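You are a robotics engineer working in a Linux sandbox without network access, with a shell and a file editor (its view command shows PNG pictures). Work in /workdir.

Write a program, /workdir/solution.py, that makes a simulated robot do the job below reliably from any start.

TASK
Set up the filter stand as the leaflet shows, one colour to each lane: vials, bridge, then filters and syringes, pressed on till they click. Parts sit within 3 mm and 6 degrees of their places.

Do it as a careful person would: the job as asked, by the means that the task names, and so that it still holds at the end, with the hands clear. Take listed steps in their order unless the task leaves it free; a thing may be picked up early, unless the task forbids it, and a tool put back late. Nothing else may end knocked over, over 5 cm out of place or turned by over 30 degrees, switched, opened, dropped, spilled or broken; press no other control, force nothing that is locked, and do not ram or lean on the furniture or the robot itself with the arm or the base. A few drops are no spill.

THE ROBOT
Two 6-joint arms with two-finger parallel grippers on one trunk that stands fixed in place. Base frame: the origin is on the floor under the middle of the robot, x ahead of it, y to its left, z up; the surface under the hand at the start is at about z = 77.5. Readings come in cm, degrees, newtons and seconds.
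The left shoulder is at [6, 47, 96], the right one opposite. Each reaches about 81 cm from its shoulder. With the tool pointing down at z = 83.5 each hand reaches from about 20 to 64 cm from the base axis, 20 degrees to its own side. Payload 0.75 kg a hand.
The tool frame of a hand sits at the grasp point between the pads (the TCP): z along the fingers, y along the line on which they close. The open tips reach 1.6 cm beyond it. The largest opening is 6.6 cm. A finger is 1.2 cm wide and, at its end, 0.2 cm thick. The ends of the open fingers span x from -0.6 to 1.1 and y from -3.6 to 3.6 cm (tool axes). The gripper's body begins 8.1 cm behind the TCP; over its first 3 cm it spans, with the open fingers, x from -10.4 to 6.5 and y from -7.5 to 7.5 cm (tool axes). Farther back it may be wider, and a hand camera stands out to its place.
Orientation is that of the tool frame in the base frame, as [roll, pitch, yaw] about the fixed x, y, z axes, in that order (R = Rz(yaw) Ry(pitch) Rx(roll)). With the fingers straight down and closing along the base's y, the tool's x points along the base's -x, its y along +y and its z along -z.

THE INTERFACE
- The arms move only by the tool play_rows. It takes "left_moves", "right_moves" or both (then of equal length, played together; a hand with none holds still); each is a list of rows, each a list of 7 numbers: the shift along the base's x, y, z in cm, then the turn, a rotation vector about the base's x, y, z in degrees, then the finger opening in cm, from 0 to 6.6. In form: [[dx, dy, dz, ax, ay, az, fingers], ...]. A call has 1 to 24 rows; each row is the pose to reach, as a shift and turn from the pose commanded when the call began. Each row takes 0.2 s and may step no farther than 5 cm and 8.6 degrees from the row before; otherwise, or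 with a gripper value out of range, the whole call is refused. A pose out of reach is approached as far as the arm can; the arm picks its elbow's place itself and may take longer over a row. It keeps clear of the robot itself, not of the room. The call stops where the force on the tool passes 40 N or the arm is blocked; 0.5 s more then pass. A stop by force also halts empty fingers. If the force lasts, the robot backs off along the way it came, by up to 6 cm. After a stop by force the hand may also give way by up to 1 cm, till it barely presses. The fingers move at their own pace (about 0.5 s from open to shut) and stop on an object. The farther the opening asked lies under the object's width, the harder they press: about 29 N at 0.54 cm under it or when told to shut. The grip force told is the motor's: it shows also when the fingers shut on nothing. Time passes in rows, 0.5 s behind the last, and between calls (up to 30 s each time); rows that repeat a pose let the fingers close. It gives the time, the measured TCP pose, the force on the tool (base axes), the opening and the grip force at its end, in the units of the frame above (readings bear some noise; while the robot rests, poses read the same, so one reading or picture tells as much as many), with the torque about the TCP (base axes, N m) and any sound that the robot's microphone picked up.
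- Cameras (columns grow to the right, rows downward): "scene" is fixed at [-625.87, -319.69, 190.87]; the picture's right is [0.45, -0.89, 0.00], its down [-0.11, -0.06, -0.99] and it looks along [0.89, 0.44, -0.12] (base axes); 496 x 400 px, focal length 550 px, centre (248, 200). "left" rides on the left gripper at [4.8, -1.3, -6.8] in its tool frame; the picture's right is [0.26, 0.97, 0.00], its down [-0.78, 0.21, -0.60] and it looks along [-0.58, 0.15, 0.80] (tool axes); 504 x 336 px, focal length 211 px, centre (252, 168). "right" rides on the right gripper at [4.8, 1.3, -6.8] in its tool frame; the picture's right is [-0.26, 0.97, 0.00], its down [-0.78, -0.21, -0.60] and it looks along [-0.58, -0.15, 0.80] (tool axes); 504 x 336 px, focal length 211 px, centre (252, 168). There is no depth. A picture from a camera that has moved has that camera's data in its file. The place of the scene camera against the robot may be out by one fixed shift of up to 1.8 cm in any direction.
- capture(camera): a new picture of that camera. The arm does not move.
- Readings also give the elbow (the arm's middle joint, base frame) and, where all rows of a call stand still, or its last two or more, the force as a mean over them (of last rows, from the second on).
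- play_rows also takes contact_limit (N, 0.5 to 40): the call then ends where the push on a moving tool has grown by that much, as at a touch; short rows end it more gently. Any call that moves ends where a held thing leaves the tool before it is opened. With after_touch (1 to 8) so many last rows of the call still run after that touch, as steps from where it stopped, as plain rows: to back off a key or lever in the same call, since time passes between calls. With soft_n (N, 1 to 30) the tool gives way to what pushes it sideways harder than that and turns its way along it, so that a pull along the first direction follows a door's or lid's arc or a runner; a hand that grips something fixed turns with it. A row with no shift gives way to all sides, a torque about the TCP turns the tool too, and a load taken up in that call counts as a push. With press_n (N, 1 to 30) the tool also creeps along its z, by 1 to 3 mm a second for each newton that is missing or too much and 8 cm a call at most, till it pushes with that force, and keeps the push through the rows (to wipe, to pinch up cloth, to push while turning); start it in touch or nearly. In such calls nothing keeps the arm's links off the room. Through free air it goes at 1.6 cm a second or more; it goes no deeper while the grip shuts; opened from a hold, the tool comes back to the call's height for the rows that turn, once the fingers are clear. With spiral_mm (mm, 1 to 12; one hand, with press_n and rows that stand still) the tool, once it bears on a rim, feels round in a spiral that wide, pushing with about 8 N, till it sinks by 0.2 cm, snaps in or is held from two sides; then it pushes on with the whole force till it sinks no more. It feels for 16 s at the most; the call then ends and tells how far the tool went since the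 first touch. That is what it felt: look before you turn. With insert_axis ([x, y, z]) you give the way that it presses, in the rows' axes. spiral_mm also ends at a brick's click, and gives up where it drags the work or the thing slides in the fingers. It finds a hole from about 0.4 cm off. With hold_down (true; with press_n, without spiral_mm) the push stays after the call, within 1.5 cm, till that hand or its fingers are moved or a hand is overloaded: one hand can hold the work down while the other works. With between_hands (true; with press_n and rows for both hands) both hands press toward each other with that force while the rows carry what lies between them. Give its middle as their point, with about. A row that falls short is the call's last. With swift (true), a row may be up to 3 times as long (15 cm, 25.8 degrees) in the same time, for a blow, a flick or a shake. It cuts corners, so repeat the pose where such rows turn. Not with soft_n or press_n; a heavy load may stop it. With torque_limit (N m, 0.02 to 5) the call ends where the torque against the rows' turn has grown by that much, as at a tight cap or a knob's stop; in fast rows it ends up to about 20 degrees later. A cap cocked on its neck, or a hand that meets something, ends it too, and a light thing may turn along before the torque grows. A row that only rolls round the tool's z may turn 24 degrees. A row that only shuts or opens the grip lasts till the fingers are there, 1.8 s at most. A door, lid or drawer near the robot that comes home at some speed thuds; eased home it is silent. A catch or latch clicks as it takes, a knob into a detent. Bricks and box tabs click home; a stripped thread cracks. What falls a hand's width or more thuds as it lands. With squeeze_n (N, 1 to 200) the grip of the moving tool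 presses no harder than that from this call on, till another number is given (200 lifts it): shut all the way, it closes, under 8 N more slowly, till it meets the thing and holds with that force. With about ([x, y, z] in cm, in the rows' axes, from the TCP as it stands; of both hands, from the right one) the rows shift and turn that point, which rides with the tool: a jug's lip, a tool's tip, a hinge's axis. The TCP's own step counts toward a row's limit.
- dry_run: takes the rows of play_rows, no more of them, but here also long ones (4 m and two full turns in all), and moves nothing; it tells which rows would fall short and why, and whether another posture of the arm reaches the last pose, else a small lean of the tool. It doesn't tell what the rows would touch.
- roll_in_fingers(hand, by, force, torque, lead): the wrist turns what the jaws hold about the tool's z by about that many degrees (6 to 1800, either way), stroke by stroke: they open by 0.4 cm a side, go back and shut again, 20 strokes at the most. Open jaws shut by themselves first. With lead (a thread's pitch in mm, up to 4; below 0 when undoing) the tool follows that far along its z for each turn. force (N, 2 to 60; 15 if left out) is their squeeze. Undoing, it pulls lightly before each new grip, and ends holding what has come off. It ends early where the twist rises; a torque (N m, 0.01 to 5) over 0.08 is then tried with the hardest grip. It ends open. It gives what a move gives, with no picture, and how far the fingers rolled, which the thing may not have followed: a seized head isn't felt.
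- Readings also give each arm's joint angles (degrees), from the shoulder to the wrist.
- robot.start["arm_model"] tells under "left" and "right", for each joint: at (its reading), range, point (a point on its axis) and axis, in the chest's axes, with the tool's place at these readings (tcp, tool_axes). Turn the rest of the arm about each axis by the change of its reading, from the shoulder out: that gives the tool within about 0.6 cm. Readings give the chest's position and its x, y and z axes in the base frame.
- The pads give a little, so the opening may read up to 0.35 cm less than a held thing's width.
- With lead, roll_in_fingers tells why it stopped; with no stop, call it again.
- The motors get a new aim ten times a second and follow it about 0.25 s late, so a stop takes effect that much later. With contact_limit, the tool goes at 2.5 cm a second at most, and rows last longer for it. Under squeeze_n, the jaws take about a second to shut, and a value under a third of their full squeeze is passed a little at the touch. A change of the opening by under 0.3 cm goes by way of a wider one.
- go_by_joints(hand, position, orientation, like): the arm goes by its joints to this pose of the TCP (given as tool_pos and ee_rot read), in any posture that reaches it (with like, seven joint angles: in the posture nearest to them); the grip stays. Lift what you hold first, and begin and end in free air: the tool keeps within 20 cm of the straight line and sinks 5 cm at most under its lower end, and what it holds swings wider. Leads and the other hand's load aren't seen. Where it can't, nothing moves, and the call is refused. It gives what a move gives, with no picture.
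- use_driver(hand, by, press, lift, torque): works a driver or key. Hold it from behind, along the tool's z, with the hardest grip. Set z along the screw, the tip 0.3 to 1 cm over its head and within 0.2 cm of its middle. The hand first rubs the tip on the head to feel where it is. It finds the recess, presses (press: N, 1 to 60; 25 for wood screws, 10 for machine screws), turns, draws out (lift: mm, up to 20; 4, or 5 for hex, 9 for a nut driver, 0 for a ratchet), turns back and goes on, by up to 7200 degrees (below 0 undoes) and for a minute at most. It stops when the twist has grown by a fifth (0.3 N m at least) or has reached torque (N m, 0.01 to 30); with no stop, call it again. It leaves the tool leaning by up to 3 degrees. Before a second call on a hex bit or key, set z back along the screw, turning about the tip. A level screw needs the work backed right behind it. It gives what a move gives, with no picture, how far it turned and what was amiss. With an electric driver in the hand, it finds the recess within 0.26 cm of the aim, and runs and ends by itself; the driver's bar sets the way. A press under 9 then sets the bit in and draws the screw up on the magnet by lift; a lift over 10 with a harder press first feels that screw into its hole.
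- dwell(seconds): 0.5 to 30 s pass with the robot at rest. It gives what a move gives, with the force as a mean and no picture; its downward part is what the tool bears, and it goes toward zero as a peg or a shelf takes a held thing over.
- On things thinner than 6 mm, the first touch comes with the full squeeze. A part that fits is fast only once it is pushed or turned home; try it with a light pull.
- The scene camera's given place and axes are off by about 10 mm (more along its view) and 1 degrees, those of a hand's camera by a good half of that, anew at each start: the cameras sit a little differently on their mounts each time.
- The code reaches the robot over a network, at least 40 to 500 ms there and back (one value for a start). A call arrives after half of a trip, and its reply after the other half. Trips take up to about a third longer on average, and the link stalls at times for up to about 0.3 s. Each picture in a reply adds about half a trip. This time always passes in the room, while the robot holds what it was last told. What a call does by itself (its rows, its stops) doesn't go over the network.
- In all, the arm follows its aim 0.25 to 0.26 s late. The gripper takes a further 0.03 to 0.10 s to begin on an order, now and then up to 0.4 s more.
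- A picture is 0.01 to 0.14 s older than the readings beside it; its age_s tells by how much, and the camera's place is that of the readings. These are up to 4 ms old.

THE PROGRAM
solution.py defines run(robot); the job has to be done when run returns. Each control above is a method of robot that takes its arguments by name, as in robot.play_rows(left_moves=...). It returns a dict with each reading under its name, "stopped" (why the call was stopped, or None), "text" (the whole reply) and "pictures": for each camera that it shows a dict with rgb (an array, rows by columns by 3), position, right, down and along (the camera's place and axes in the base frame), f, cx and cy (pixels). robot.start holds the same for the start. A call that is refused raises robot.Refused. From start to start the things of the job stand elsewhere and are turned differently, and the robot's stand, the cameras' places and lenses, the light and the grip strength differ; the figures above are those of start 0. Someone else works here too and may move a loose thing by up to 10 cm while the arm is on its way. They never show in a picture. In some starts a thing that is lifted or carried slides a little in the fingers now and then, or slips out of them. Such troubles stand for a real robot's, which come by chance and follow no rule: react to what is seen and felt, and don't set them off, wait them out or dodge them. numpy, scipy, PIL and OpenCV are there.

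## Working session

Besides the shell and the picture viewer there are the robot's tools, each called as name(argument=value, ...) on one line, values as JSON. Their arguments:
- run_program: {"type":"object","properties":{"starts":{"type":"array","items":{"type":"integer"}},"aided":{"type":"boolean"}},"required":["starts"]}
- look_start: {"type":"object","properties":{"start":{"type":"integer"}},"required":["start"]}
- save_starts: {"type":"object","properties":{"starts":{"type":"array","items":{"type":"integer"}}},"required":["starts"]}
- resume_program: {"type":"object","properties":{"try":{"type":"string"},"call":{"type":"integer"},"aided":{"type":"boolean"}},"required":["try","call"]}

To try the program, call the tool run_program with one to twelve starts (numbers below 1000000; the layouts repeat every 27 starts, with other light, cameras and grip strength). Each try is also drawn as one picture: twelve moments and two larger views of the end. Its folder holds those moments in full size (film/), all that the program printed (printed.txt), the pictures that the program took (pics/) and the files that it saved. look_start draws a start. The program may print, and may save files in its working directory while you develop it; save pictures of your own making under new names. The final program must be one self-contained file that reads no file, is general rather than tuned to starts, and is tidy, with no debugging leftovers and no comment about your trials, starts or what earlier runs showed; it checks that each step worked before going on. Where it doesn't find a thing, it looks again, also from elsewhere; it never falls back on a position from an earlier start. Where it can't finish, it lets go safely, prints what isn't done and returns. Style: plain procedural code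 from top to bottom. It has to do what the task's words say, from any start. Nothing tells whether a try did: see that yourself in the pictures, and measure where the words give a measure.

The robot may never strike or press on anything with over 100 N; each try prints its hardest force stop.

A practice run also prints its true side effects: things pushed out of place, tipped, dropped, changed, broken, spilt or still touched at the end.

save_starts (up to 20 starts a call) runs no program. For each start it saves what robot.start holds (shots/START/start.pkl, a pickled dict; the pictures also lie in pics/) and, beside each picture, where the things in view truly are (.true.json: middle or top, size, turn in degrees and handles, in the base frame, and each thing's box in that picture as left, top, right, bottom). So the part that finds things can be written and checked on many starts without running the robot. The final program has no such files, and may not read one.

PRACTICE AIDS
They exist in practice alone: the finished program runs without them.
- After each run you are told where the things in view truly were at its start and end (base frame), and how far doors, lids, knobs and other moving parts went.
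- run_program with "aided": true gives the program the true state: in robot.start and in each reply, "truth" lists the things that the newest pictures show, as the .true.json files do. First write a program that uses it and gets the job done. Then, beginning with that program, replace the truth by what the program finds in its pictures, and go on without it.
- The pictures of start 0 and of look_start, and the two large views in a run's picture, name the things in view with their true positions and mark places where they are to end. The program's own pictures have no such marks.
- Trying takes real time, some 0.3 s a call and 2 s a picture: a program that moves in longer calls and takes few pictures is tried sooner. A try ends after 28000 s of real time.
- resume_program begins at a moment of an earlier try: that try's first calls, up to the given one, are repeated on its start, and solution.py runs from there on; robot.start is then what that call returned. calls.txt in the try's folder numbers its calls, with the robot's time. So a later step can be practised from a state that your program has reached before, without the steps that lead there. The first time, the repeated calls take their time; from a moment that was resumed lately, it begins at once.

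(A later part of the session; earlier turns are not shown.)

```bash
cd /workdir && cat src/f_plan.py
```

```text
# ---------------------------------------------------------------- keeping clear of things

OTHER = {'left': 'right', 'right': 'left'}
LENS = np.array(list(itertools.product((-1, 1), repeat=3))) @ ry(-36).T + [5.3, 0, -7.85]
BODY = {h: [box(2.9, 7.5, -11.4, -8.1, -.2), hull(np.r_[LENS, [[2.6, 0, -8], [2.6, 0, -10]]] - [0, 1.4 * SIDE[h], 0]),
            box(4, 2.6, -13.6, -9, -7), box(3.8, 3.8, -23, -11)] for h in SIDE}
BODY_POINTS = {h: np.r_[cloud(BODY[h])[::4], BODY[h][1][3]] for h in SIDE}
LIMB = 5.0
MARGINS = np.array([5, 1, 5, 5, 5, 5])
HOME = (21, 31, 108, -40, 4)


def view_pose(h, view):
    x, y, z, az, tilt = view
    return np.array([x, y * SIDE[h], z], float), tool_rot(az * SIDE[h], tilt)


def placed(points, pose):
    return points @ pose[1].T + pose[0]


def placed_planes(planes, pose):
    normals = planes[:, :3] @ pose[1].T
    return np.c_[normals, planes[:, 3] - normals @ pose[0]]


def backed(pose, back, up, aside=0.0):
    """A jaw pose drawn back along the fingers, raised and shifted along the closing line."""
    return pose[0] + pose[1] @ [0, aside, -back] + up * UP, pose[1]


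def surroundings(h, skip=None, other=None):
    """What a hand has to keep clear of. The other hand is where it is, or at the pose and opening given."""
    things = [(where(name), THINGS[name]['kind']) for name in known() if root(name) != h and name != skip]
    pose, opening = other or (jaw(OTHER[h]), ARMS[OTHER[h]]['opening'])
    links = chain(OTHER[h], joints(OTHER[h], *pose))[2]
    limbs = np.concatenate([np.linspace(a, b, 12) for a, b in (links[1:3], links[2:4])])
    points = np.concatenate([placed(CLOUDS[kind], at) for at, kind in things]
                            + [placed(solid[3], pose) for solid in BODY[OTHER[h]] + fingers(opening, 9.6)] + [limbs])
    boxes = [placed_planes(solid[0], at) for at, kind in things for solid in SOLIDS[kind] if len(solid[0]) == 6]
    far = max(placed(CLOUDS[THINGS[name]['kind']], where(name))[:, 0].max() for name in known() if name != 'monitor')
    return dict(points=points, radii=np.r_[np.zeros(len(points) - len(limbs)), np.full(len(limbs), LIMB)],
                boxes=np.array(boxes).reshape(-1, 6, 4), far=max(far, 58), costs={})


def outfit(opening, load=None):
    """The fingers, and the thing that they carry, as solids and points in the jaw frame."""
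    solids = fingers(opening, 9.6)
    planes, points = [solid[0] for solid in solids], [finger_corners(opening, s, back) for s in (-1, 1) for back in (0, 3, 6)]
    if load is not None:
        pose, kind = THINGS[load]['pose'], THINGS[load]['kind']
        planes += [placed_planes(solid[0], pose) for solid in SOLIDS[kind]]
        points += [placed(CLOUDS[kind][::3], pose)]
    return planes, np.concatenate(points)


def gaps(h, pose, worn, scene):
    """Room left beside the hand and under it (cm). Body and forearm count double, as they are less well known."""
    local = (scene['points'] - pose[0]) @ pose[1]
    near = abs(local + [0, 0, 3]).max(1) < 24
    local, radii = local[near], scene['radii'][near]
    beside = [((local @ planes[:, :3].T + planes[:, 3]).max(1) - radii).min(initial=9) for planes in [s[0] for s in BODY[h]] + worn[0]]
    elbow, wrist = chain(h, joints(h, *pose))[2][2:4]
    offsets, along = scene['points'] - elbow, wrist - elbow
    offsets = offsets - np.clip(offsets @ along / FORE ** 2, 0, 1)[:, None] * along
    limb = (np.sqrt((offsets ** 2).sum(1)) - scene['radii']).min() - LIMB
    P = placed(np.r_[worn[1], BODY_POINTS[h]], pose)
    under = np.minimum(P[:, 2] - TABLE, (scene['boxes'][..., :3] @ P.T + scene['boxes'][..., 3:]).max(1).min(0, initial=9))
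    body = under[len(worn[1]):].min(), (scene['far'] + 3 + .3 * (P[:, 2] - TABLE) - P[:, 0]).min()
    return min((min(limb, *beside[:4], *body) - .3) / 2, *beside[4:]), under[:len(worn[1])].min()


def strain(h, pose):
    """How awkward the arm's posture is at a jaw pose; infinite where the pose is out of reach."""
    cal = ARMS[h]['cal']
    true = joints(h, pose[0] - cal[12:15], pose[1])
    q = true - cal[:6] - cal[6:12] * loads(h, true)
    if min(true[2], q[2]) < 20 or q[4] < 15 or (q < LIMITS[:, 0] + MARGINS).any() or (q > LIMITS[:, 1] - MARGINS).any():
        return np.inf
    excess = np.maximum(0, [(q[1] - 60) / 3, (48 - true[2]) / 10, (32 - q[4]) / 10, (q[4] - 105) / 10,
                            (abs(q[5]) - 140) / 15, (abs(q[3]) - 100) / 25])
    return float(excess @ excess + (q[3] / 70) ** 2)


# ---------------------------------------------------------------- choosing holds and ways

# z: height of the grip on the thing; depth: how far behind that the TCP stays; width: what the shut fingers read;
# wide and loose: openings to take it and to let go; up: rise while drawing back; lift: rise till it is free
GRIPS = {
    'vial': dict(z=4.3, depth=.3, width=2.4, wide=4.8, loose=3.7, up=2, lift=3, tilts=(35, 20, 46, 5, 55, 41, 28, 63)),
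    'bridge': dict(z=2.4, depth=.1, width=3.17, wide=5.2, loose=4.6, up=2, lift=4, tilts=(20, 5, 28, -12, 38, -28, 46, -38)),
    'filter': dict(z=2.0, depth=.6, width=3.16, wide=4.3, loose=4.1, up=2, lift=3, tilts=(25, 36, 12, 45, 51, 57)),
    'syringe': dict(z=5.7, depth=.3, width=1.54, wide=3.6, loose=3.2, up=0, lift=5.5, tilts=(50, 59, 42, 68, 79)),
}
WORST, DETOUR = 50.0, 9.0
FAILURES = []


def hold_pose(kind, tilt, x=0.0, az=0.0):
    """The jaws in the frame of the thing that they hold."""
    R = tool_rot(az, tilt)
    return np.array([x, 0, GRIPS[kind]['z'] + .07 * max(0, tilt - 63)]) - R @ [.25, 0, GRIPS[kind]['depth']], R


def all_holds(kind):
    """The ways to hold a thing, the best first, each with its cost."""
    tilts = list(enumerate(GRIPS[kind]['tilts']))
    if kind != 'bridge':
        return [(.4 * k + max(0, tilt - 60) / 4, hold_pose(kind, tilt)) for k, tilt in tilts]
    options = [(.3 * k + (x / 3.2) ** 2, hold_pose(kind, tilt, x, az)) for k, tilt in tilts
               for x in (0, -3, 3, -6, 6, -9.3, 9.3) for az in (0, 180)]
    return sorted(((cost, hold) for cost, hold in options
                   if all((((CLOUDS[kind] - hold[0]) @ hold[1]) @ s[0][:, :3].T + s[0][:, 3]).max(1).min() > .6
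                          for h in SIDE for s in BODY[h])),
                  key=lambda option: option[0])


HOLDS = {kind: all_holds(kind) for kind in GRIPS}
# The freedom in taking or seating a thing, with its cost: round parts may be turned, the bridge may lean a little
TWISTS = {kind: [(0, rz(angle)) for angle in range(-180, 180, 8)] for kind in GRIPS}
TWISTS['bridge'] = [(1.5 * abs(angle), turn([angle, 0, 0])) for angle in (0, -1.5, 1.5, -3, 3)]


def applied(pose, twist, hold):
    return compose((pose[0], pose[1] @ twist), hold)


def best_twist(h, kind, pose, hold, opening, scene):
    """The cheapest way to come with a hold to a thing at this pose, grip or let go there, and leave: cost, twist."""
    key = kind, opening, np.r_[pose[0], pose[1].ravel(), hold[0], hold[1].ravel()].tobytes()
    if key not in scene['costs']:
        grip, worn, options, best = GRIPS[kind], outfit(opening), [], (np.inf, None)
        stops = (0, .5), (0, grip['lift']), (4, grip['up']), (2, grip['up'] / 2)
        for cost, twist in TWISTS[kind]:
            poses = [backed(applied(pose, twist, hold), *stop) for stop in stops]
            if strain(h, poses[0]) < WORST:
                options.append((cost + max(strain(h, at) for at in poses[:3]), twist, poses))
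        for cost, twist, poses in sorted(options, key=lambda option: option[0]):
            least, total = np.full(2, 9.0), cost
            for at in poses:
                if total < best[0]:
                    least = np.minimum(least, gaps(h, at, worn, scene))
                    total = cost + 8 * (np.maximum(0, [1.3, .45] - least) ** 2).sum() if least.min() > .12 else np.inf
            if total < best[0]:
                best = total, twist
        scene['costs'][key] = best
    return scene['costs'][key]


def plan_carry(name, start, goal, scenes, limit):
    """The best way to carry a thing from one pose to another: cost, hand, twist for taking it, number of the hold."""
    kind, best = THINGS[name]['kind'], (limit, None, None, None)
    for (k, (cost, hold)), h in itertools.product(enumerate(HOLDS[kind]), ARMS):
        cost += 4 * FAILURES.count((name, h, k))
        cost += best_twist(h, kind, goal, hold, GRIPS[kind]['loose'], scenes[h])[0] if cost < best[0] else np.inf
        if cost < best[0]:
            here, twist = best_twist(h, kind, start, hold, GRIPS[kind]['wide'], scenes[h])
            if cost + here < best[0]:
                best = cost + here, h, twist, k
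    return best


def seat(name):
    """Where a part belongs: what it sits on, its pose on that, and how far under the mouth that lies."""
    kind, colour = THINGS[name]['kind'], THINGS[name]['colour']
    if kind == 'bridge':
        return 'stand', (7.1 * UP, EYE), 3.0
    if kind == 'syringe':
        return COLOURS[colour] + ' filter', (2.13 * UP, EYE), .67
    if kind == 'filter':
        return 'bridge', (np.array([LANES[colour], 0, 2.85]), EYE), .75
    return 'stand', (np.array([LANES[colour], 0, .65]), EYE), 1.25


def seat_pose(place):
    return compose(where(place[0]), place[1])


def spare_seats(name):
    """Where a part may wait for another hand or hold: an empty hole of its block, or bare table."""
    kind = THINGS[name]['kind']
    others = [other for other in known() if other != name]
    if kind + ' block' in THINGS:
        places = [(kind + ' block', (np.array([x, 0, REST[kind]]), EYE), 1.0 if kind == 'filter' else 3.0) for x in SLOTS]
        return [place for place in places if place[0] in others
                and all(norm(where(other)[0] - seat_pose(place)[0]) > 2 for other in known([kind]))]
    taken = cKDTree(np.concatenate([placed(CLOUDS[THINGS[other]['kind']], where(other)) for other in others if root(other) not in ARMS])[:, :2])
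    feet, middle = CLOUDS[kind][CLOUDS[kind][:, 2] < .1], (where(name)[0] + seat_pose(seat(name))[0]) / 2
    places = []
    for cell in np.argwhere(np.ones_like(BARE[::4, ::4])) * 4:
        for yaw in range(0, 360, 30) if kind == 'bridge' else [0]:
            pose = np.r_[cell + BARE_CORNER, TABLE], rz(yaw)
            cells = (placed(feet, pose)[:, :2] - BARE_CORNER).round().astype(int)
            if (cells >= 0).all() and (cells < BARE.shape).all() and BARE[tuple(cells.T)].all():
                room = taken.query(placed(CLOUDS[kind][::5], pose)[:, :2])[0].min()
                if room > 2.5:
                    places.append((norm(pose[0] - middle) + 40 / room, pose))
    return [(None, pose, 0.0) for _, pose in sorted(places, key=lambda place: place[0])]


def plan_route(name):
    """The next carry on a part's best route to its seat: the route's cost, hand, twist, hold, and the seat to go to."""
    kind, start, goal = THINGS[name]['kind'], where(name), seat_pose(seat(name))
    scenes = {h: surroundings(h, name, (view_pose(OTHER[h], HOME), 6.6)) for h in ARMS}
    best = *plan_carry(name, start, goal, scenes, WORST), seat(name)
    if best[0] > DETOUR + 5 and plan_carry(name, start, start, scenes, 2 * WORST)[1] and plan_carry(name, goal, goal, scenes, 2 * WORST)[1]:
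        tried = 0
        for place in spare_seats(name):
            second = plan_carry(name, seat_pose(place), goal, scenes, best[0] - DETOUR)
            first = plan_carry(name, start, seat_pose(place), scenes, best[0] - DETOUR - second[0])
            if first[1] and second[1]:
                best = DETOUR + first[0] + second[0], *first[1:], place
            tried += best[1] is not None
            if tried > (60 if kind == 'bridge' else 6):
                break
    return best


def best_order(names):
    """An order of fitting these parts in which none stands in the way of another."""
    queue, seen = [(0.0, [])], set()
    while len(queue[0][1]) < len(names):
        cost, order = heapq.heappop(queue)
        if frozenset(order) not in seen:
            seen.add(frozenset(order))
            real = {name: THINGS[name] for name in order}
            THINGS.update({name: dict(THINGS[name], on=seat(name)[0], pose=seat(name)[1]) for name in order})
            for name in set(names) - set(order):
                heapq.heappush(queue, (cost + plan_route(name)[0] - 5, order + [name]))
            THINGS.update(real)
    return queue[0][1]


def room_along(h, stops, worn, scene, ends):
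    """By how much a way through these joint readings keeps the room wanted, and the least room on it."""
    path = [q for a, b in zip(stops, stops[1:]) for q in between(h, a, b, 2.5, 8)]
    poses = [true_pose(h, q, ARMS[h]['cal']) for q in stops[:1] + path]
    run = np.cumsum([max(norm(gap[:3]), norm(gap[3:]) / 6) for gap in map(pose_gap, poses, poses[1:])])
    room = np.array([min(gaps(h, pose, worn, scene)) for pose in poses[1:]])
    wanted = np.minimum(2, np.minimum(.7 * ends[0] + .12 * (run - 4).clip(0), .7 * ends[1] + .12 * (run[-1] - run - 4).clip(0)))
    return (room - wanted).min(), room.min() - min(.2, *ends)


def find_way(h, goal):
    """Joint readings at which to stop on a clear way to the goal: lifted by the shoulder, or by way of home."""
    arm = ARMS[h]
    worn, scene = outfit(max(arm['opening'], arm['grip']), carried(h)), surroundings(h)
    start, home = arm['q'], aim(h, *view_pose(h, HOME), arm['cal'])
    ends = [min(gaps(h, true_pose(h, q, arm['cal']), worn, scene)) for q in (start, goal)]

    def lifted(q, rise):
        reach = norm((chain(h, q)[0] - shoulder(h))[:2])
        return [q - [0, min(35, np.degrees(rise / reach)), 0, 0, 0, 0]] if rise else []
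    best = -np.inf, None
    rises = sorted(((a, b) for a in (0, 5, 11, 19) for b in (0, 5, 11, 19)), key=sum)
    for middle in ([], [home]):
        for a, b in rises:
            stops = [start] + lifted(start, a) + middle + lifted(goal, b) + [goal]
            margin, room = room_along(h, stops, worn, scene, ends)
            if margin >= 0:
                return stops
            if room >= 0 and margin > best[0]:
                best = margin, stops
    return best[1] if ends[1] > 0 else None


def carried(h):
    return next((name for name in known() if THINGS[name]['on'] == h), None)


def travel(h, pose):
    arm = ARMS[h]
    if not arm['exact']:
        synchronise(h)
    stops = find_way(h, aim(h, *pose, arm['cal'])) if np.isfinite(strain(h, pose)) else None
    return stops is not None and follow(h, eased(h, stops))


def eased(h, stops):
    path = []
    for a, b in zip(stops, stops[1:]):
        n = 1 + int(np.ceil(1.3 * len(between(h, a, b, 4.5, 8))))
        t = np.arange(1, n + 1) / n
        path += [a + (b - a) * v for v in t - .11 * np.sin(2 * np.pi * t)]
    return path
```

```bash
cd /workdir && cat src/g_job.py
```

```text
# ---------------------------------------------------------------- looking

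ROUND = [(23, 44, 104, 0, 12), (27, 28, 108, 8, 20), (24, 16, 104, 0, 0), (33, 3, 106, -48, 10), (37, 12, 105, -12, 14),
         (35, 15, 103, 30, 14), HOME]
SECOND_ROUND = [(30, 62, 106, 10, 10), (40, 45, 108, 0, 10), (44, 25, 110, 0, 12), (42, 2, 110, -20, 20), (20, 12, 104, -70, -8)]
WOBBLE = {'hand': [.02, .02, .02, .3, .3, .3], 'slid': [.5, .1, .5, 3, 10, 3], 'bridge': [.04, .04, .02, .8, .05, .15]}


def capture(h):
    pic = picture(h, ROBOT['it'].capture(camera=h)['pictures'][h])
    ARMS[h].update(q=pic['q'], picture=pic)
    return pic


def loosen(name, sigma):
    """Allows for a thing having shifted. For one in a hand, sigma is along and about the jaw's axes."""
    thing = THINGS[name]
    A = carry(thing['pose']) if thing['on'] in ARMS else np.eye(6)
    noise = A @ np.diag(np.square(sigma)) @ A.T
    if thing['colour'] is not None:
        noise[5] = noise[:, 5] = 0
    COV[thing['states'], thing['states']] += noise


def look(h, wanted=None):
    """Takes a picture and updates all that shows in it. Tells of each thing: seen, missing (False) or out of sight (None)."""
    pic = capture(h)
    age(pic)
    for hand in ARMS:
        if carried(hand):
            loosen(carried(hand), WOBBLE['hand'])
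    seen = dict.fromkeys(NAMES)
    names = [name for name in known() if name != 'monitor' and norm(where(name)[0] - camera(pic)[0]) < 55]
    seen.update({name: track(pic, name) for name in names})
    for name in names:
        thing = THINGS[name]
        if not seen[name] and thing['on'] in ARMS and (seen[name] is False or name == wanted):
            loosen(name, WOBBLE['slid'])
            seen[name] = track(pic, name)
        elif not seen[name] and thing['on'] is None and thing['kind'] in REST and (seen[name] is False or name == wanted):
            seen[name] = refind(pic, name, 13) or seen[name]
    return seen


def park(h):
    return norm(jaw(h)[0] - view_pose(h, HOME)[0]) < 4 or travel(h, view_pose(h, HOME))


def survey():
    """Both hands look over the table from above; the pictures give the things' places and the arms' errors."""
    pics = []
    for h, arm in ARMS.items():
        follow(h, eased(h, [arm['q'], aim(h, *view_pose(h, HOME), arm['cal'])]))
        synchronise(h)
    for h, arm in ARMS.items():
        for view in ROUND:
            follow(h, eased(h, [arm['q'], aim(h, *view_pose(h, view), arm['cal'])]))
            pics.append(capture(h))
        find_fingers(h, pics[-len(ROUND):])
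    begin_belief()
    study(pics)
    for kind in ('filter', 'syringe'):
        place_block(kind)
    place_monitor(pics)
    map_table(pics)
    for pic in pics:
        age(pic)
        for name in known(['filter block', 'syringe block']):
            track(pic, name)


def search(name):
    """Looks for a thing from many places, first with the hand that is nearer to where it last was."""
    last = where(name)[0] if name in known() else shoulder('left')
    for views in (ROUND, SECOND_ROUND):
        for h in sorted(ARMS, key=lambda h: norm(last - shoulder(h))):
            pics = []
            park(OTHER[h])
            for view in views:
                if travel(h, view_pose(h, view)):
                    if look(h, name)[name]:
                        return True
                    pics.append(ARMS[h]['picture'])
            if discover(name, pics):
                return True
    return False


# ---------------------------------------------------------------- taking and fitting one part

SEATED = {'vial': [.06, .06, .05, 1.5, 1.5, .01], 'bridge': [.08, .08, .05, 2, .2, .4],
          'filter': [.03, .03, .05, 1, 1, .01], 'syringe': [.05, .05, .05, 1.5, 1.5, .01]}
FEEL = [(0, 0), (0, 0), (.15, 0), (-.15, 0), (0, .15), (0, -.15), (0, 0)]


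def holding(h):
    return ARMS[h]['opening'] > .4


def draw_back(h, kind):
    start = jaw(h)
    near, far = backed(start, 1, GRIPS[kind]['up'] / 4), backed(start, 4, GRIPS[kind]['up'])
    return follow(h, straight(h, start, near, .5) + straight(h, near, far, 1.5))


def viewpoint(h, target, near, rises, tried):
    """A pose by the given one, and unlike those tried, from which the camera sees the target."""
    arm, now = ARMS[h], ARMS[h]['q']
    opening, level = arm['grip'] or arm['opening'], np.cross(near[1][:, 1], UP)
    worn, scene = outfit(opening, carried(h)), surroundings(h)
    best = -3 * WORST, None
    for back, aside, up, nod in itertools.product((0, 3, 5.5, 8), (0, -3, 3), rises, (0, 12, 24, 36)):
        pose = near[0] - back * level + aside * near[1][:, 1] + up * UP, near[1] @ ry(nod)
        cost = 2 * norm(pose[0] - near[0]) + nod + strain(h, pose)
        cost += 60 * sum(norm(pose_gap(pose, other) / [4, 4, 4, 20, 20, 20]) < 1 for other in tried)
        if -cost > best[0] and min(gaps(h, pose, worn, scene)) > .8:
            arm['q'] = aim(h, *pose, arm['cal'])
            pic = dict(arm['picture'], q=arm['q'], fingers=fingers(opening, 7.5))
            count = len(viewer(pic, target)(relation(pic, target)[0])[0])
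            best = max(best, (min(count - 60, 0) - cost, pose), key=lambda option: option[0])
    arm['q'] = now
    return best[1]


def sight(h, target, near, rises):
    """Looks from up to three places by a pose till the target shows. Gives the names of the things that were seen."""
    tried, seen = [], set()
    while len(tried) < 3 and target not in seen:
        tried.append(viewpoint(h, target, near, rises, tried))
        if tried[-1] is None:
            break
        if travel(h, tried[-1]):
            seen |= {name for name, shown in look(h, root(target)).items() if shown}
    return seen


def unmoved(planned, pose):
    return norm(pose_gap(planned, pose) / [1.8, 1.8, 1.8, 10, 10, 10]) < 1


def take(h, name, twist, hold):
    """Grips a thing with this hold, after two looks at it. Gives False if it wasn't there or isn't held."""
    kind = THINGS[name]['kind']
    grip, planned = GRIPS[kind], applied(where(name), twist, hold)
    ARMS[h]['grip'] = grip['wide']
    if name not in sight(h, name, backed(planned, 3, 0), (6, 9)):
        search(name)
        return False
    grasp = applied(where(name), twist, hold)
    if not unmoved(planned, grasp) or not travel(h, backed(grasp, 4, grip['up'])) or look(h, name)[name] is False:
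        return False
    grasp = applied(where(name), twist, hold)
    if not unmoved(planned, grasp):
        return False
    near, above = backed(grasp, 1, .3 + grip['up'] / 6), backed(grasp, 0, .25)
    if follow(h, straight(h, jaw(h), near, 1) + straight(h, near, above, .4)):
        centre(h, np.zeros(3), grasp[0], .12)
        for _ in range(2):
            if jaw(h)[0][2] - grasp[0][2] > .1:
                sink(h, min(.6, jaw(h)[0][2] - grasp[0][2]))
        pose = compose(invert(jaw(h)), where(name))
        set_grip(h, 0)
        if abs(ARMS[h]['opening'] - grip['width']) < .55:
            pose[0][1] -= (pose[0] + pose[1] @ twist @ (hold[0] + hold[1] @ [.25, 0, grip['depth']]))[1]
            put(name, h, pose, np.full(6, .01))
            loosen(name, [.15, .03, .15, 1.5, 3, 1.5])
            glide(h, backed(jaw(h), 0, grip['lift']), .8)
            return True
        set_grip(h, grip['wide'])
    draw_back(h, kind)
    return False


def lower(h, name, mouth, depth):
    """Lowers a part into a mouth in small steps, till it snaps in or is so deep in it. Gives False if it sticks."""
    lag, snaps = 0, SOUNDS.count('snap')
    for _ in range(16):
        if where(name)[0][2] > mouth[2] + .1 and lag < .4:
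            centre(h, THINGS[name]['pose'][0], mouth, .07)
        z = where(name)[0][2]
        step = np.clip(z - mouth[2] - .2, .25, .6)
        if not sink(h, step):
            return False
        lag = max(0, lag + step - z + where(name)[0][2])
        if SOUNDS.count('snap') > snaps or where(name)[0][2] < mouth[2] - depth:
            return True
        if lag > (1.0 if depth > 1 else .6):
            break
    return False


def snap_in(h, name, spot, dip, hover):
    """Presses a part on till it clicks. Where a joint under it pops meanwhile, that is drawn apart and pressed home again."""
    for _ in range(4):
        snaps = SOUNDS.count('snap')
        lower(h, name, spot + dip * UP, dip + .6)
        if SOUNDS.count('snap') == snaps or SOUNDS.count('snap') > SOUNDS.count('pop'):
            break
        glide(h, hover, .4)
    return SOUNDS.count('snap') > SOUNDS.count('pop')


def set_down(h, name, spot, dip, pose):
    """Lowers a part that doesn't snap into its seat, and on till it stands."""
    if dip and not lower(h, name, spot + dip * UP, .35):
        return False
    glide(h, backed(pose, 0, .15), .3)
    for _ in range(3):
        if where(name)[0][2] - spot[2] > .12:
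            sink(h, .2)
    return where(name)[0][2] - spot[2] < .35


def let_go(h, name, place):
    kind, pose = THINGS[name]['kind'], where(name)
    set_grip(h, GRIPS[kind]['loose'])
    if place[0] == seat(name)[0]:
        put(name, *place[:2], SEATED[kind])
    else:
        put(name, None, upright(pose, name), looseness(name) * [.06, .06, 1, 1, 1, .1])
    if kind in ('filter', 'syringe'):
        loosen('bridge', WOBBLE['bridge'])
    draw_back(h, kind)


def fit_part(h, name, place):
    """Carries the part in the hand to a seat and fits it there. Gives False if it is still held, or lost."""
    kind, (parent, _, dip) = THINGS[name]['kind'], place
    hover = dip + .8
    SOUNDS.clear()
    for offset in FEEL:
        twist = best_twist(h, kind, seat_pose(place), invert(THINGS[name]['pose']), GRIPS[kind]['loose'], surroundings(h))[1]
        if twist is None or not holding(h):
            return False

        def jaws(rise):
            return backed(applied(seat_pose(place), twist, invert(THINGS[name]['pose'])), 0, rise)
        planned = jaws(hover)
        if parent and not sight(h, parent, planned, (4, 8) if kind == 'vial' else (1.5, 4)) & {parent, THINGS[parent]['on'], root(parent)}:
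            if holding(h):
                search(root(parent))
            continue
        if not holding(h) or not unmoved(planned, jaws(hover)) or not (parent or travel(h, jaws(4))):
            continue
        above = jaws(hover + 1)
        follow(h, straight(h, jaw(h), above, 1.5) + straight(h, above, jaws(hover), .4))
        if not holding(h) or not look(h, name)[name] or not unmoved(planned, jaws(hover)):
            continue
        if norm(pose_gap(jaw(h), jaws(hover)) / [.6, .6, .6, 1.5, 1.5, 1.5]) > 1:
            glide(h, jaws(hover), .4)
            look(h, name)
        shift = rz(bearing(jaw(h)[1][:, 1])) @ np.r_[offset, 0]
        spot = seat_pose(place)[0] + shift
        if kind in ('filter', 'syringe') and parent == seat(name)[0]:
            seated = snap_in(h, name, spot, dip, jaws(hover))
        else:
            seated = set_down(h, name, spot, dip, (jaws(0)[0] + shift, jaws(0)[1]))
        if seated and holding(h):
            let_go(h, name, place)
            if not look(h, name)[name] and name not in sight(h, name, jaw(h), (2, 5)):
                search(name)
            return True
        glide(h, jaws(hover + .5), .5)
    return False


def put_away(h, name):
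    """Frees the hand of a part that wouldn't go to its seat."""
    kind, scene = THINGS[name]['kind'], surroundings(h)
    places = (place for place in spare_seats(name)[:80]
              if best_twist(h, kind, seat_pose(place), invert(THINGS[name]['pose']), GRIPS[kind]['loose'], scene)[1] is not None)
    if not any(holding(h) and fit_part(h, name, place) for place in itertools.islice(places, 2)):
        THINGS[name].update(on=None, pose=None)
        set_grip(h, GRIPS[kind]['wide'])


def deliver(name):
    """One carry of a part toward its seat."""
    cost, h, twist, k, place = plan_route(name)
    if h is not None:
        park(OTHER[h])
        if take(h, name, twist, HOLDS[THINGS[name]['kind']][k][1]):
            if fit_part(h, name, place):
                return
            put_away(h, name)
    FAILURES.append((name, h, k))


def unfinished(kind):
    return [name for name in NAMES if THINGS[name]['kind'] == kind and THINGS[name]['on'] != seat(name)[0]]


def failures(name):
    return sum(failure[0] == name for failure in FAILURES)


def run(robot):
    ROBOT['it'] = robot
    begin(robot.start)
    survey()
    for _ in range(45):
        step = next(filter(None, map(unfinished, GRIPS)), [])
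        names = [name for name in step if failures(name) < 5]
        if not names or failures('stand') > 1:
            break
        missing = [name for name in ['stand'] + names if name not in known()]
        if not missing:
            deliver(min(best_order(names), key=lambda name: failures(name) // 2))
        elif not search(missing[0]):
            FAILURES.extend([(missing[0], None, None)] * 3)
    for h in ARMS:
        park(h)
    left = [name for kind in GRIPS for name in unfinished(kind)]
    print('Not fitted: ' + ', '.join(left) if left else 'The filter stand is set up.')
```

```bash
cd /workdir && cat mk.sh dev/tail.py dev/res.py dev/an.py dev/ed.py dev/par.sh; cat dev/r1.py dev/r2.py dev/a3.py dev/d5.py; ls runs dev
```

```text
#!/bin/sh
cd /workdir; cat src/*.py > solution.py; [ "$1" = final ] || cat dev/tail.py >> solution.py; python3 -c "compile(open('solution.py').read(),'s','exec')"


# ---- dev only
import pickle, time, traceback, copy
np.set_printoptions(precision=2, suppress=True, linewidth=200)
LOG, TRACE = [], []
def say(*a): TRACE.append('%3d %s' % (len(LOG) - 1, ' '.join(str(v) for v in a)))
class Spy:
    def __init__(s, r): s.r = r; s.start = r.start; s.Refused = r.Refused; LOG.append(('start', {}, dict(r.start)))
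    def __getattr__(s, name):
        def f(**kw):
            try: r = getattr(s.r, name)(**kw)
            except s.r.Refused as e: say('REFUSED', name, e); raise
            LOG.append((name, kw, dict(r)))
            if name != 'capture':
                old = {h: dict(a) for h, a in ARMS.items()}; n0 = len(SOUNDS); note(r); del SOUNDS[n0:]
                LOG[-1][2]['state'] = {n: where(n) for n in known() if root(n) in ARMS}
                for h in ARMS: ARMS[h].update(old[h])
            if r.get('stopped') or r.get('heard') or 'out of reach' in r['text']: say('   !!', name, r.get('stopped'), r.get('heard'), 'REACH' * ('out of reach' in r['text']))
            return r
        return f
def _traced(fname):
    g = globals()[fname]
    def f(*a, **k):
        t = time.process_time(); say(' ' * _traced.d + fname, *[v for v in a if isinstance(v, (str, float, int))]); _traced.d += 1
        try: r = g(*a, **k)
        finally: _traced.d -= 1
        n = len(TRACE)
        if fname in ('look', 'survey'):
            LOG[-1][2]['belief'] = copy.deepcopy(({n: (t['on'], t['pose']) for n, t in THINGS.items()}, {h: {k: v for k, v in a.items() if k != 'picture'} for h, a in ARMS.items()}, COV.copy(), BARE.copy()))
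        out = ''.join(sorted(''.join(w[0] for w in n.split()) + ' ' for n in r)) if isinstance(r, set) else ' '.join(''.join(w[0] for w in n.split()) + '!' * (not v) for n, v in r.items() if v is not None) if isinstance(r, dict) else '' if fname == 'survey' else [v for v in r if isinstance(v, (str, float, int))] if isinstance(r, tuple) else r
        if TRACE[-1].split()[1] == fname and '->' not in TRACE[-1]: TRACE[-1] += ' -> %s' % (out,)
        else: say(' ' * _traced.d + fname, '->', out)
        return r
    globals()[fname] = f
_traced.d = 0
for _f in 'survey look take fit_part deliver lower set_down snap_in put_away search'.split():
    if _f in globals() and _f != 'put': _traced(_f)
_travel = travel
def travel(h, pose):
    r = _travel(h, pose)
    if not r: say('   travel FAILED', h, pose[0])
    return r
_take = take
def take(h, name, twist, hold):
    g = applied(where(name), twist, hold); say('  plan', h, name, 'at', where(name)[0], 'tilt %.0f az %.0f' % (np.degrees(np.arccos(-g[1][2, 2])), bearing(np.cross(g[1][:, 1], UP))))
    return _take(h, name, twist, hold)
_put = put
def put(name, on, pose, sigma):
    if on is None and 'belief' in str([k for r in LOG[:30] for k in r[2]]): say('   put', name, pose[0], 'was', where(name)[0] if THINGS[name]['pose'] is not None else None)
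    _put(name, on, pose, sigma)
_run = run
def run(robot):
    try: _run(Spy(robot))
    except Exception: traceback.print_exc(); TRACE.append(traceback.format_exc())
    finally:
        pickle.dump(LOG, open('log.pkl', 'wb')); open('trace.txt', 'w').write('\n'.join(TRACE) + '\n')
        print('calls', len(LOG), 'cpu %.0f' % time.process_time(), 'heard', [r.get('heard') for n, k, r in LOG if r.get('heard')])

import pickle
def resume(robot, tag, i):
    L = pickle.load(open('/workdir/runs/%s/log.pkl' % tag, 'rb'))
    ROBOT['it'] = robot; begin(L[0][2])
    j = max(j for j in range(i + 1) if 'belief' in L[j][2]); T, A, C = L[j][2]['belief'][:3]
    for n, (on, pose) in T.items(): THINGS[n].update(on=on, pose=pose)
    for h in A: ARMS[h].update(A[h])
    COV[:] = C
    if len(L[j][2]['belief']) > 3: BARE[:] = L[j][2]['belief'][3]
    for n, kw, r in L[j + 1:i + 1]:
        for h in ARMS:
            if h + '_moves' in kw:
                w = np.array(kw[h + '_moves'][-1]); p, R = chain(h, ARMS[h]['command'])[:2]
                ARMS[h].update(command=joints(h, p + w[:3], turn(w[3:6]) @ R), grip=w[6], lead=np.zeros(6))
    for h in ARMS:
        k = max(k for k in range(i + 1) if L[k][0] == 'capture' and L[k][1]['camera'] == h)
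        ARMS[h]['picture'] = picture(h, L[k][2]['pictures'][h])
    note(robot.start if 'left_tool_pos' in robot.start else L[i - 1][2])
    say('resumed', tag, i, 'pos diff', [norm(read_pose(L[i][2], h)[0] - chain(h, ARMS[h]['q'])[0]) for h in ARMS if L[i][0] != 'capture'])
exec(open('/workdir/dev/lib.py').read())
def restore(L,i):
    begin(L[0][2])
    for j in range(i,-1,-1):
        if 'belief' in L[j][2]:
            T,A,C=L[j][2]['belief'][:3]
            for n,(on,pose) in T.items(): THINGS[n].update(on=on,pose=pose)
            for h in A: ARMS[h].update(pickle.loads(pickle.dumps(A[h])))
            COV[:]=C; return j
def tr(r,name):
    k=THINGS[name]['kind']; p=r['state'][name][0] if name in r.get('state',{}) else where(name)[0]
    c=[x for x in r.get('truth',[]) if TN.get(x['name'])==k]
    return min(c,key=lambda x:norm(p-np.r_[x['centre'][:2],x['foot_top_z'][0]])) if c else None
if __name__=='__main__' and len(sys.argv)>2 and sys.argv[0].endswith('an.py'):
    L=loadlog(sys.argv[1])
    for span_ in sys.argv[2:]:
      a,b=map(int,span_.split('-')); lastq={}
      for i in range(a,b+1):
        n,kw,r=L[i]; restore(L,i)
        if n=='capture': print(i,'capture'); continue
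        h='left' if 'left_moves' in kw or kw.get('hand')=='left' else 'right'
        q=joints(h,*read_pose(r,h)); s='%d %s %2d dq %s F %s op %.2f'%(i,h[0],len(kw.get(h+'_moves',[])),q-lastq.get(h,q),np.round(r[h+'_wrist_force']),r[h+'_opening']); lastq[h]=q
        for name,p in r['state'].items():
            if THINGS[seat(name)[0]]['pose'] is None: continue
            g=seat_pose(seat(name)); s+=' | est %s tilt %.1f'%(p[0]-g[0],np.degrees(np.arccos(min(1,p[1][2,2]))))
            x=tr(r,name); st=[y for y in r.get('truth',[]) if y['name']=='filter stand']; st=st or [y for y in alltruth(L[:i]) if y['name']=='filter stand'][-1:]
            if x and st:
                c=THINGS[name]['colour']; gx=np.array(st[0]['centre'][:2])+rz(bearing(where('stand')[1][:,0]))[:2,0]*(LANES[c] if c is not None else 0)
                z0={'vial':.65,'bridge':7.1,'filter':9.95,'syringe':12.08}[THINGS[name]['kind']]+TABLE
                s+=' true %s t%s'%(np.r_[x['centre'][:2]-gx,x['foot_top_z'][0]-z0],x['tilt'])
        print(s.replace('[ ','[').replace('  ',' ').replace('  ',' '),r.get('heard') or '')
def commands(L):
    cmd={h:read_pose(L[0][2],h) for h in ARMS}; out={}
    for i,(n,kw,r) in enumerate(L):
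        if n=='go_by_joints': cmd[kw['hand']]=(np.array(kw['position']),Rot.from_euler('xyz',kw['orientation'],degrees=True).as_matrix())
        if n=='play_rows':
            for h in ARMS:
                if h+'_moves' in kw:
                    w=np.array(kw[h+'_moves'][-1]); cmd[h]=(cmd[h][0]+w[:3],turn(w[3:6])@cmd[h][1]); out[i]=(h,joints(h,*cmd[h]),joints(h,*read_pose(r,h)),len(kw[h+'_moves']))
    return out
def scatter(x,y,c=None,label='',xl=None,yl=None,w=400,hh=300):
    im=np.full((hh,w,3),255,np.uint8); xl=xl or (min(x),max(x)); yl=yl or (min(y),max(y))
    X=lambda a,b:(int(35+(a-xl[0])/(xl[1]-xl[0])*(w-45)),int(hh-20-(b-yl[0])/(yl[1]-yl[0])*(hh-40)))
    for lim,ax in((xl,0),(yl,1)):
        st=min([s for s in(.01,.02,.05,.1,.2,.5,1,2,5,10,20,50) if (lim[1]-lim[0])/s<9])
        for v in np.arange(np.ceil(lim[0]/st)*st,lim[1],st):
            a,b=(X(v,yl[0]),X(v,yl[1])) if ax==0 else (X(xl[0],v),X(xl[1],v)); cv2.line(im,a,b,(150,)*3 if abs(v)<1e-9 else (225,)*3); cv2.putText(im,'%g'%round(v,3),(a[0]-10,a[1]+14) if ax==0 else (2,a[1]+4),0,.35,(0,0,0))
    c=np.zeros(len(x)) if c is None else np.array(c,float); C=cv2.applyColorMap((255*(c-c.min())/(np.ptp(c)+1e-9)).astype(np.uint8),cv2.COLORMAP_JET)[:,0]
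    for a,b,k in zip(x,y,C): cv2.circle(im,X(a,b),2,k.tolist(),-1)
    cv2.putText(im,label,(40,14),0,.45,(0,0,0)); return im

def sub(f,a,b,n=1):
    f='/workdir/src/'+f+'.py' if '/' not in f else f
    s=open(f).read(); assert s.count(a)>=1,(f,a); open(f,'w').write(s.replace(a,b) if n==0 else s.replace(a,b,n))
def cut(f,a,b,new):
    f='/workdir/src/'+f+'.py' if '/' not in f else f
    s=open(f).read(); i=s.index(a); j=s.index(b,i) if b else len(s); open(f,'w').write(s[:i]+new+s[j:])
#!/bin/bash
# usage: par.sh script args...   (two at a time)
s=$1; shift; export OMP_NUM_THREADS=1 OPENBLAS_NUM_THREADS=1
printf '%s\n' "$@" | timeout 570 xargs -P2 -n1 python3 /workdir/dev/$s 2>&1
# replay: track every thing in every logged look, from the belief just after that look
exec(open('/workdir/dev/an.py').read())
import collections
rows=[]; tag=sys.argv[1]; L=loadlog(tag); cnt=collections.Counter()
for i in range(30,min(len(L),560)):
    if L[i][0]!='capture' or 'belief' not in L[i][2]: continue
    restore(L,i); h=L[i][1]['camera']; pic=picture(h,L[i][2]['pictures'][h]); ARMS[h]['q']=pic['q']
    for name in known():
        if name=='monitor' or norm(where(name)[0]-camera(pic)[0])>40: continue
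        rel,H=relation(pic,name); cov=H@COV@H.T+np.diag(SHAPE_SIGMA**2)+np.diag([.03,.03,.03,.3,.3,0])**2; ea=viewer(pic,name); n=len(ea(rel)[0])
        if n<24: continue
        f=fit(pic,ea,rel,cov,4)
        if f: rows.append((tag[-3:],i,name,THINGS[name]['on'] in ARMS,n,norm(where(name)[0]-camera(pic)[0]),f['match'],f['share'],f['count'],convincing(f)))
pickle.dump(rows,open('/tmp/r1_%s.pkl'%tag,'wb'))
import pickle,glob,numpy as np,collections
np.set_printoptions(precision=2,suppress=True,linewidth=200)
R=[r for f in glob.glob('/tmp/r1_*.pkl') for r in pickle.load(open(f,'rb'))]
for k in ('stand','vial','bridge','filter','syringe','block'):
  for held in (True,False):
   for big in (True,False):
    S=[r for r in R if r[2].split()[-1]==k and r[3]==held and (r[4]>=50)==big]
    if not S: continue
    print(k,'held' if held else '','big' if big else 'small',len(S),'fail',sum(not r[9] for r in S),'match p1,5,50',np.percentile([r[6] for r in S],[1,5,50]),'share',np.percentile([r[7] for r in S],[1,5,50]),dict(collections.Counter(r[0] for r in S if not r[9])))
print([(r[0],r[1],''.join(w[0] for w in r[2].split())+'*'*r[3],round(float(r[6]),2)) for r in R if not r[9] and r[4]>=50 and r[5]<25][::3][:60])
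exec(open('/workdir/dev/an.py').read())
ims=[];lab=[]
for spec in sys.argv[3:]:
  run,calls=spec.split(':'); L=loadlog(run)
  for i in map(int,calls.split(',')):
    while L[i][0]!='capture': i+=1
    restore(L,i); h=L[i][1]['camera']; pic=picture(h,L[i][2]['pictures'][h]); ARMS[h]['q']=pic['q']
    ims.append(overlay(pic,2 if float(sys.argv[2])>1 else 1)); lab.append(run.split('start')[-1]+':'+str(i))
mont(ims,'/workdir/view/a.png',int(sys.argv[1]),float(sys.argv[2])/(2 if float(sys.argv[2])>1 else 1),lab)
exec(open('/workdir/dev/an.py').read())
ims=[]
for spec in sys.argv[1:]:
    run,i,ab=spec.split(':'); i=int(i); name=[n for n in NAMES if ''.join(w[0] for w in n.split())==ab][0]
    L=loadlog(run); restore(L,i); h=L[i][1]['camera']; pic=picture(h,L[i][2]['pictures'][h]); ARMS[h]['q']=pic['q']
    rel,H=relation(pic,name); cov=H@COV@H.T+np.diag(SHAPE_SIGMA**2); ea=viewer(pic,name)
    f=fit(pic,ea,rel,cov,8); print(run,i,{k:np.round(f[k],2).item() for k in('count','share','tinted','match')},pose_gap(rel,f['rel']),weigh(pic,name,f)[2],np.sqrt(np.diag(cov)))
    E=ea(f['rel']); u,n,J,seen=edge_slopes(E,f['rel'],pic['lens']); rough,off,st=edge_offsets(pic['img'],u,n,E[3],1.5)
    c=(u.min(0)+u.max(0))/2; s=min(4,480/(np.ptp(u,axis=0).max()+20)); M=np.array([[-s,0,250+s*c[0]],[0,-s,250+s*c[1]]])
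    im=cv2.warpAffine(cv2.cvtColor((255*(pic['img']/255.)**.7).astype(np.uint8),cv2.COLOR_RGB2BGR),M,(500,500),flags=cv2.INTER_CUBIC)
    for p,r,k in zip(u@M[:,:2].T+M[:,2],rough,st): cv2.circle(im,(int(p[0]),int(p[1])),1,(255,0,255) if k<=4 else (0,0,255) if abs(r)>1 else (0,255,0),-1)
    cv2.putText(im,spec[9:],(4,14),0,.5,(255,0,255)); ims.append(im)
while len(ims)%3: ims.append(0*ims[0])
cv2.imwrite('view/a.png',np.vstack([np.hstack(ims[k:k+3]) for k in range(0,len(ims),3)]))
dev:
a2.py
a3.py
a4.py
an.py
ba.py
base.py
beliefs.py
body_run.py
c1.pkl
c1.py
d1.py
d10.py
d11.py
d2.py
d3.py
d4.py
d5.py
d6.py
d7.py
d8.py
d9.py
dims.pkl
dims.py
e1.py
e2.py
e3.py
e4.py
e5.py
e6.py
ed.py
f1.py
f2.py
f3.py
f4.py
f5.py
f6.py
fake.py
ffit.pkl
ffit.py
ffit0.pkl
hue.py
kfit.py
kin.py
lay.pkl
lay2.py
layouts.py
lib.py
logs.py
m1.py
m2.py
mk.sh
mon.pkl
mont.py
ov.py
par.sh
r1.py
r2.py
res.py
s1.py
show.py
src_025
stiff.py
t1.py
t10.py
t11.py
t12.py
t2.py
t3.py
t4.py
t5.py
t6.py
t7.py
t8.py
t9.py
tail.py
v_base.py
wrap.py
x1.py
x10.py
x11.py
x12.py
x13.py
x14.py
x15.py
x16.py
x17.py
x2.py
x3.py
x4.py
x5.py
x6.py
x7.py
x8.py
x9.py
x_base.py
x_vis.py
z1.py
z2.py
z3.py

runs:
002_start1
004_start0
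005_start0
006_start1
006_start5
007_start1
008_start1
009_start1
010_start5
011_start5
012_start5
013_start5
014_start5
015_start5
016_start5
017_start5
018_start5
019_start5
020_start5
021_start5
022_start33
022_start37
023_start27
023_start29
023_start31
023_start34
023_start35
023_start38
023_start40
023_start45
023_start49
023_start51
024_start3
025_start55
025_start56
025_start58
025_start60
025_start73
026_start3
027_start109
027_start112
027_start114
027_start115
027_start116
027_start118
027_start119
027_start121
027_start122
027_start127
027_start131
027_start134
028_start112
029_start112
030_start131
031_start131
032_start131
033_start112
034_start112
035_start131
036_start131
```

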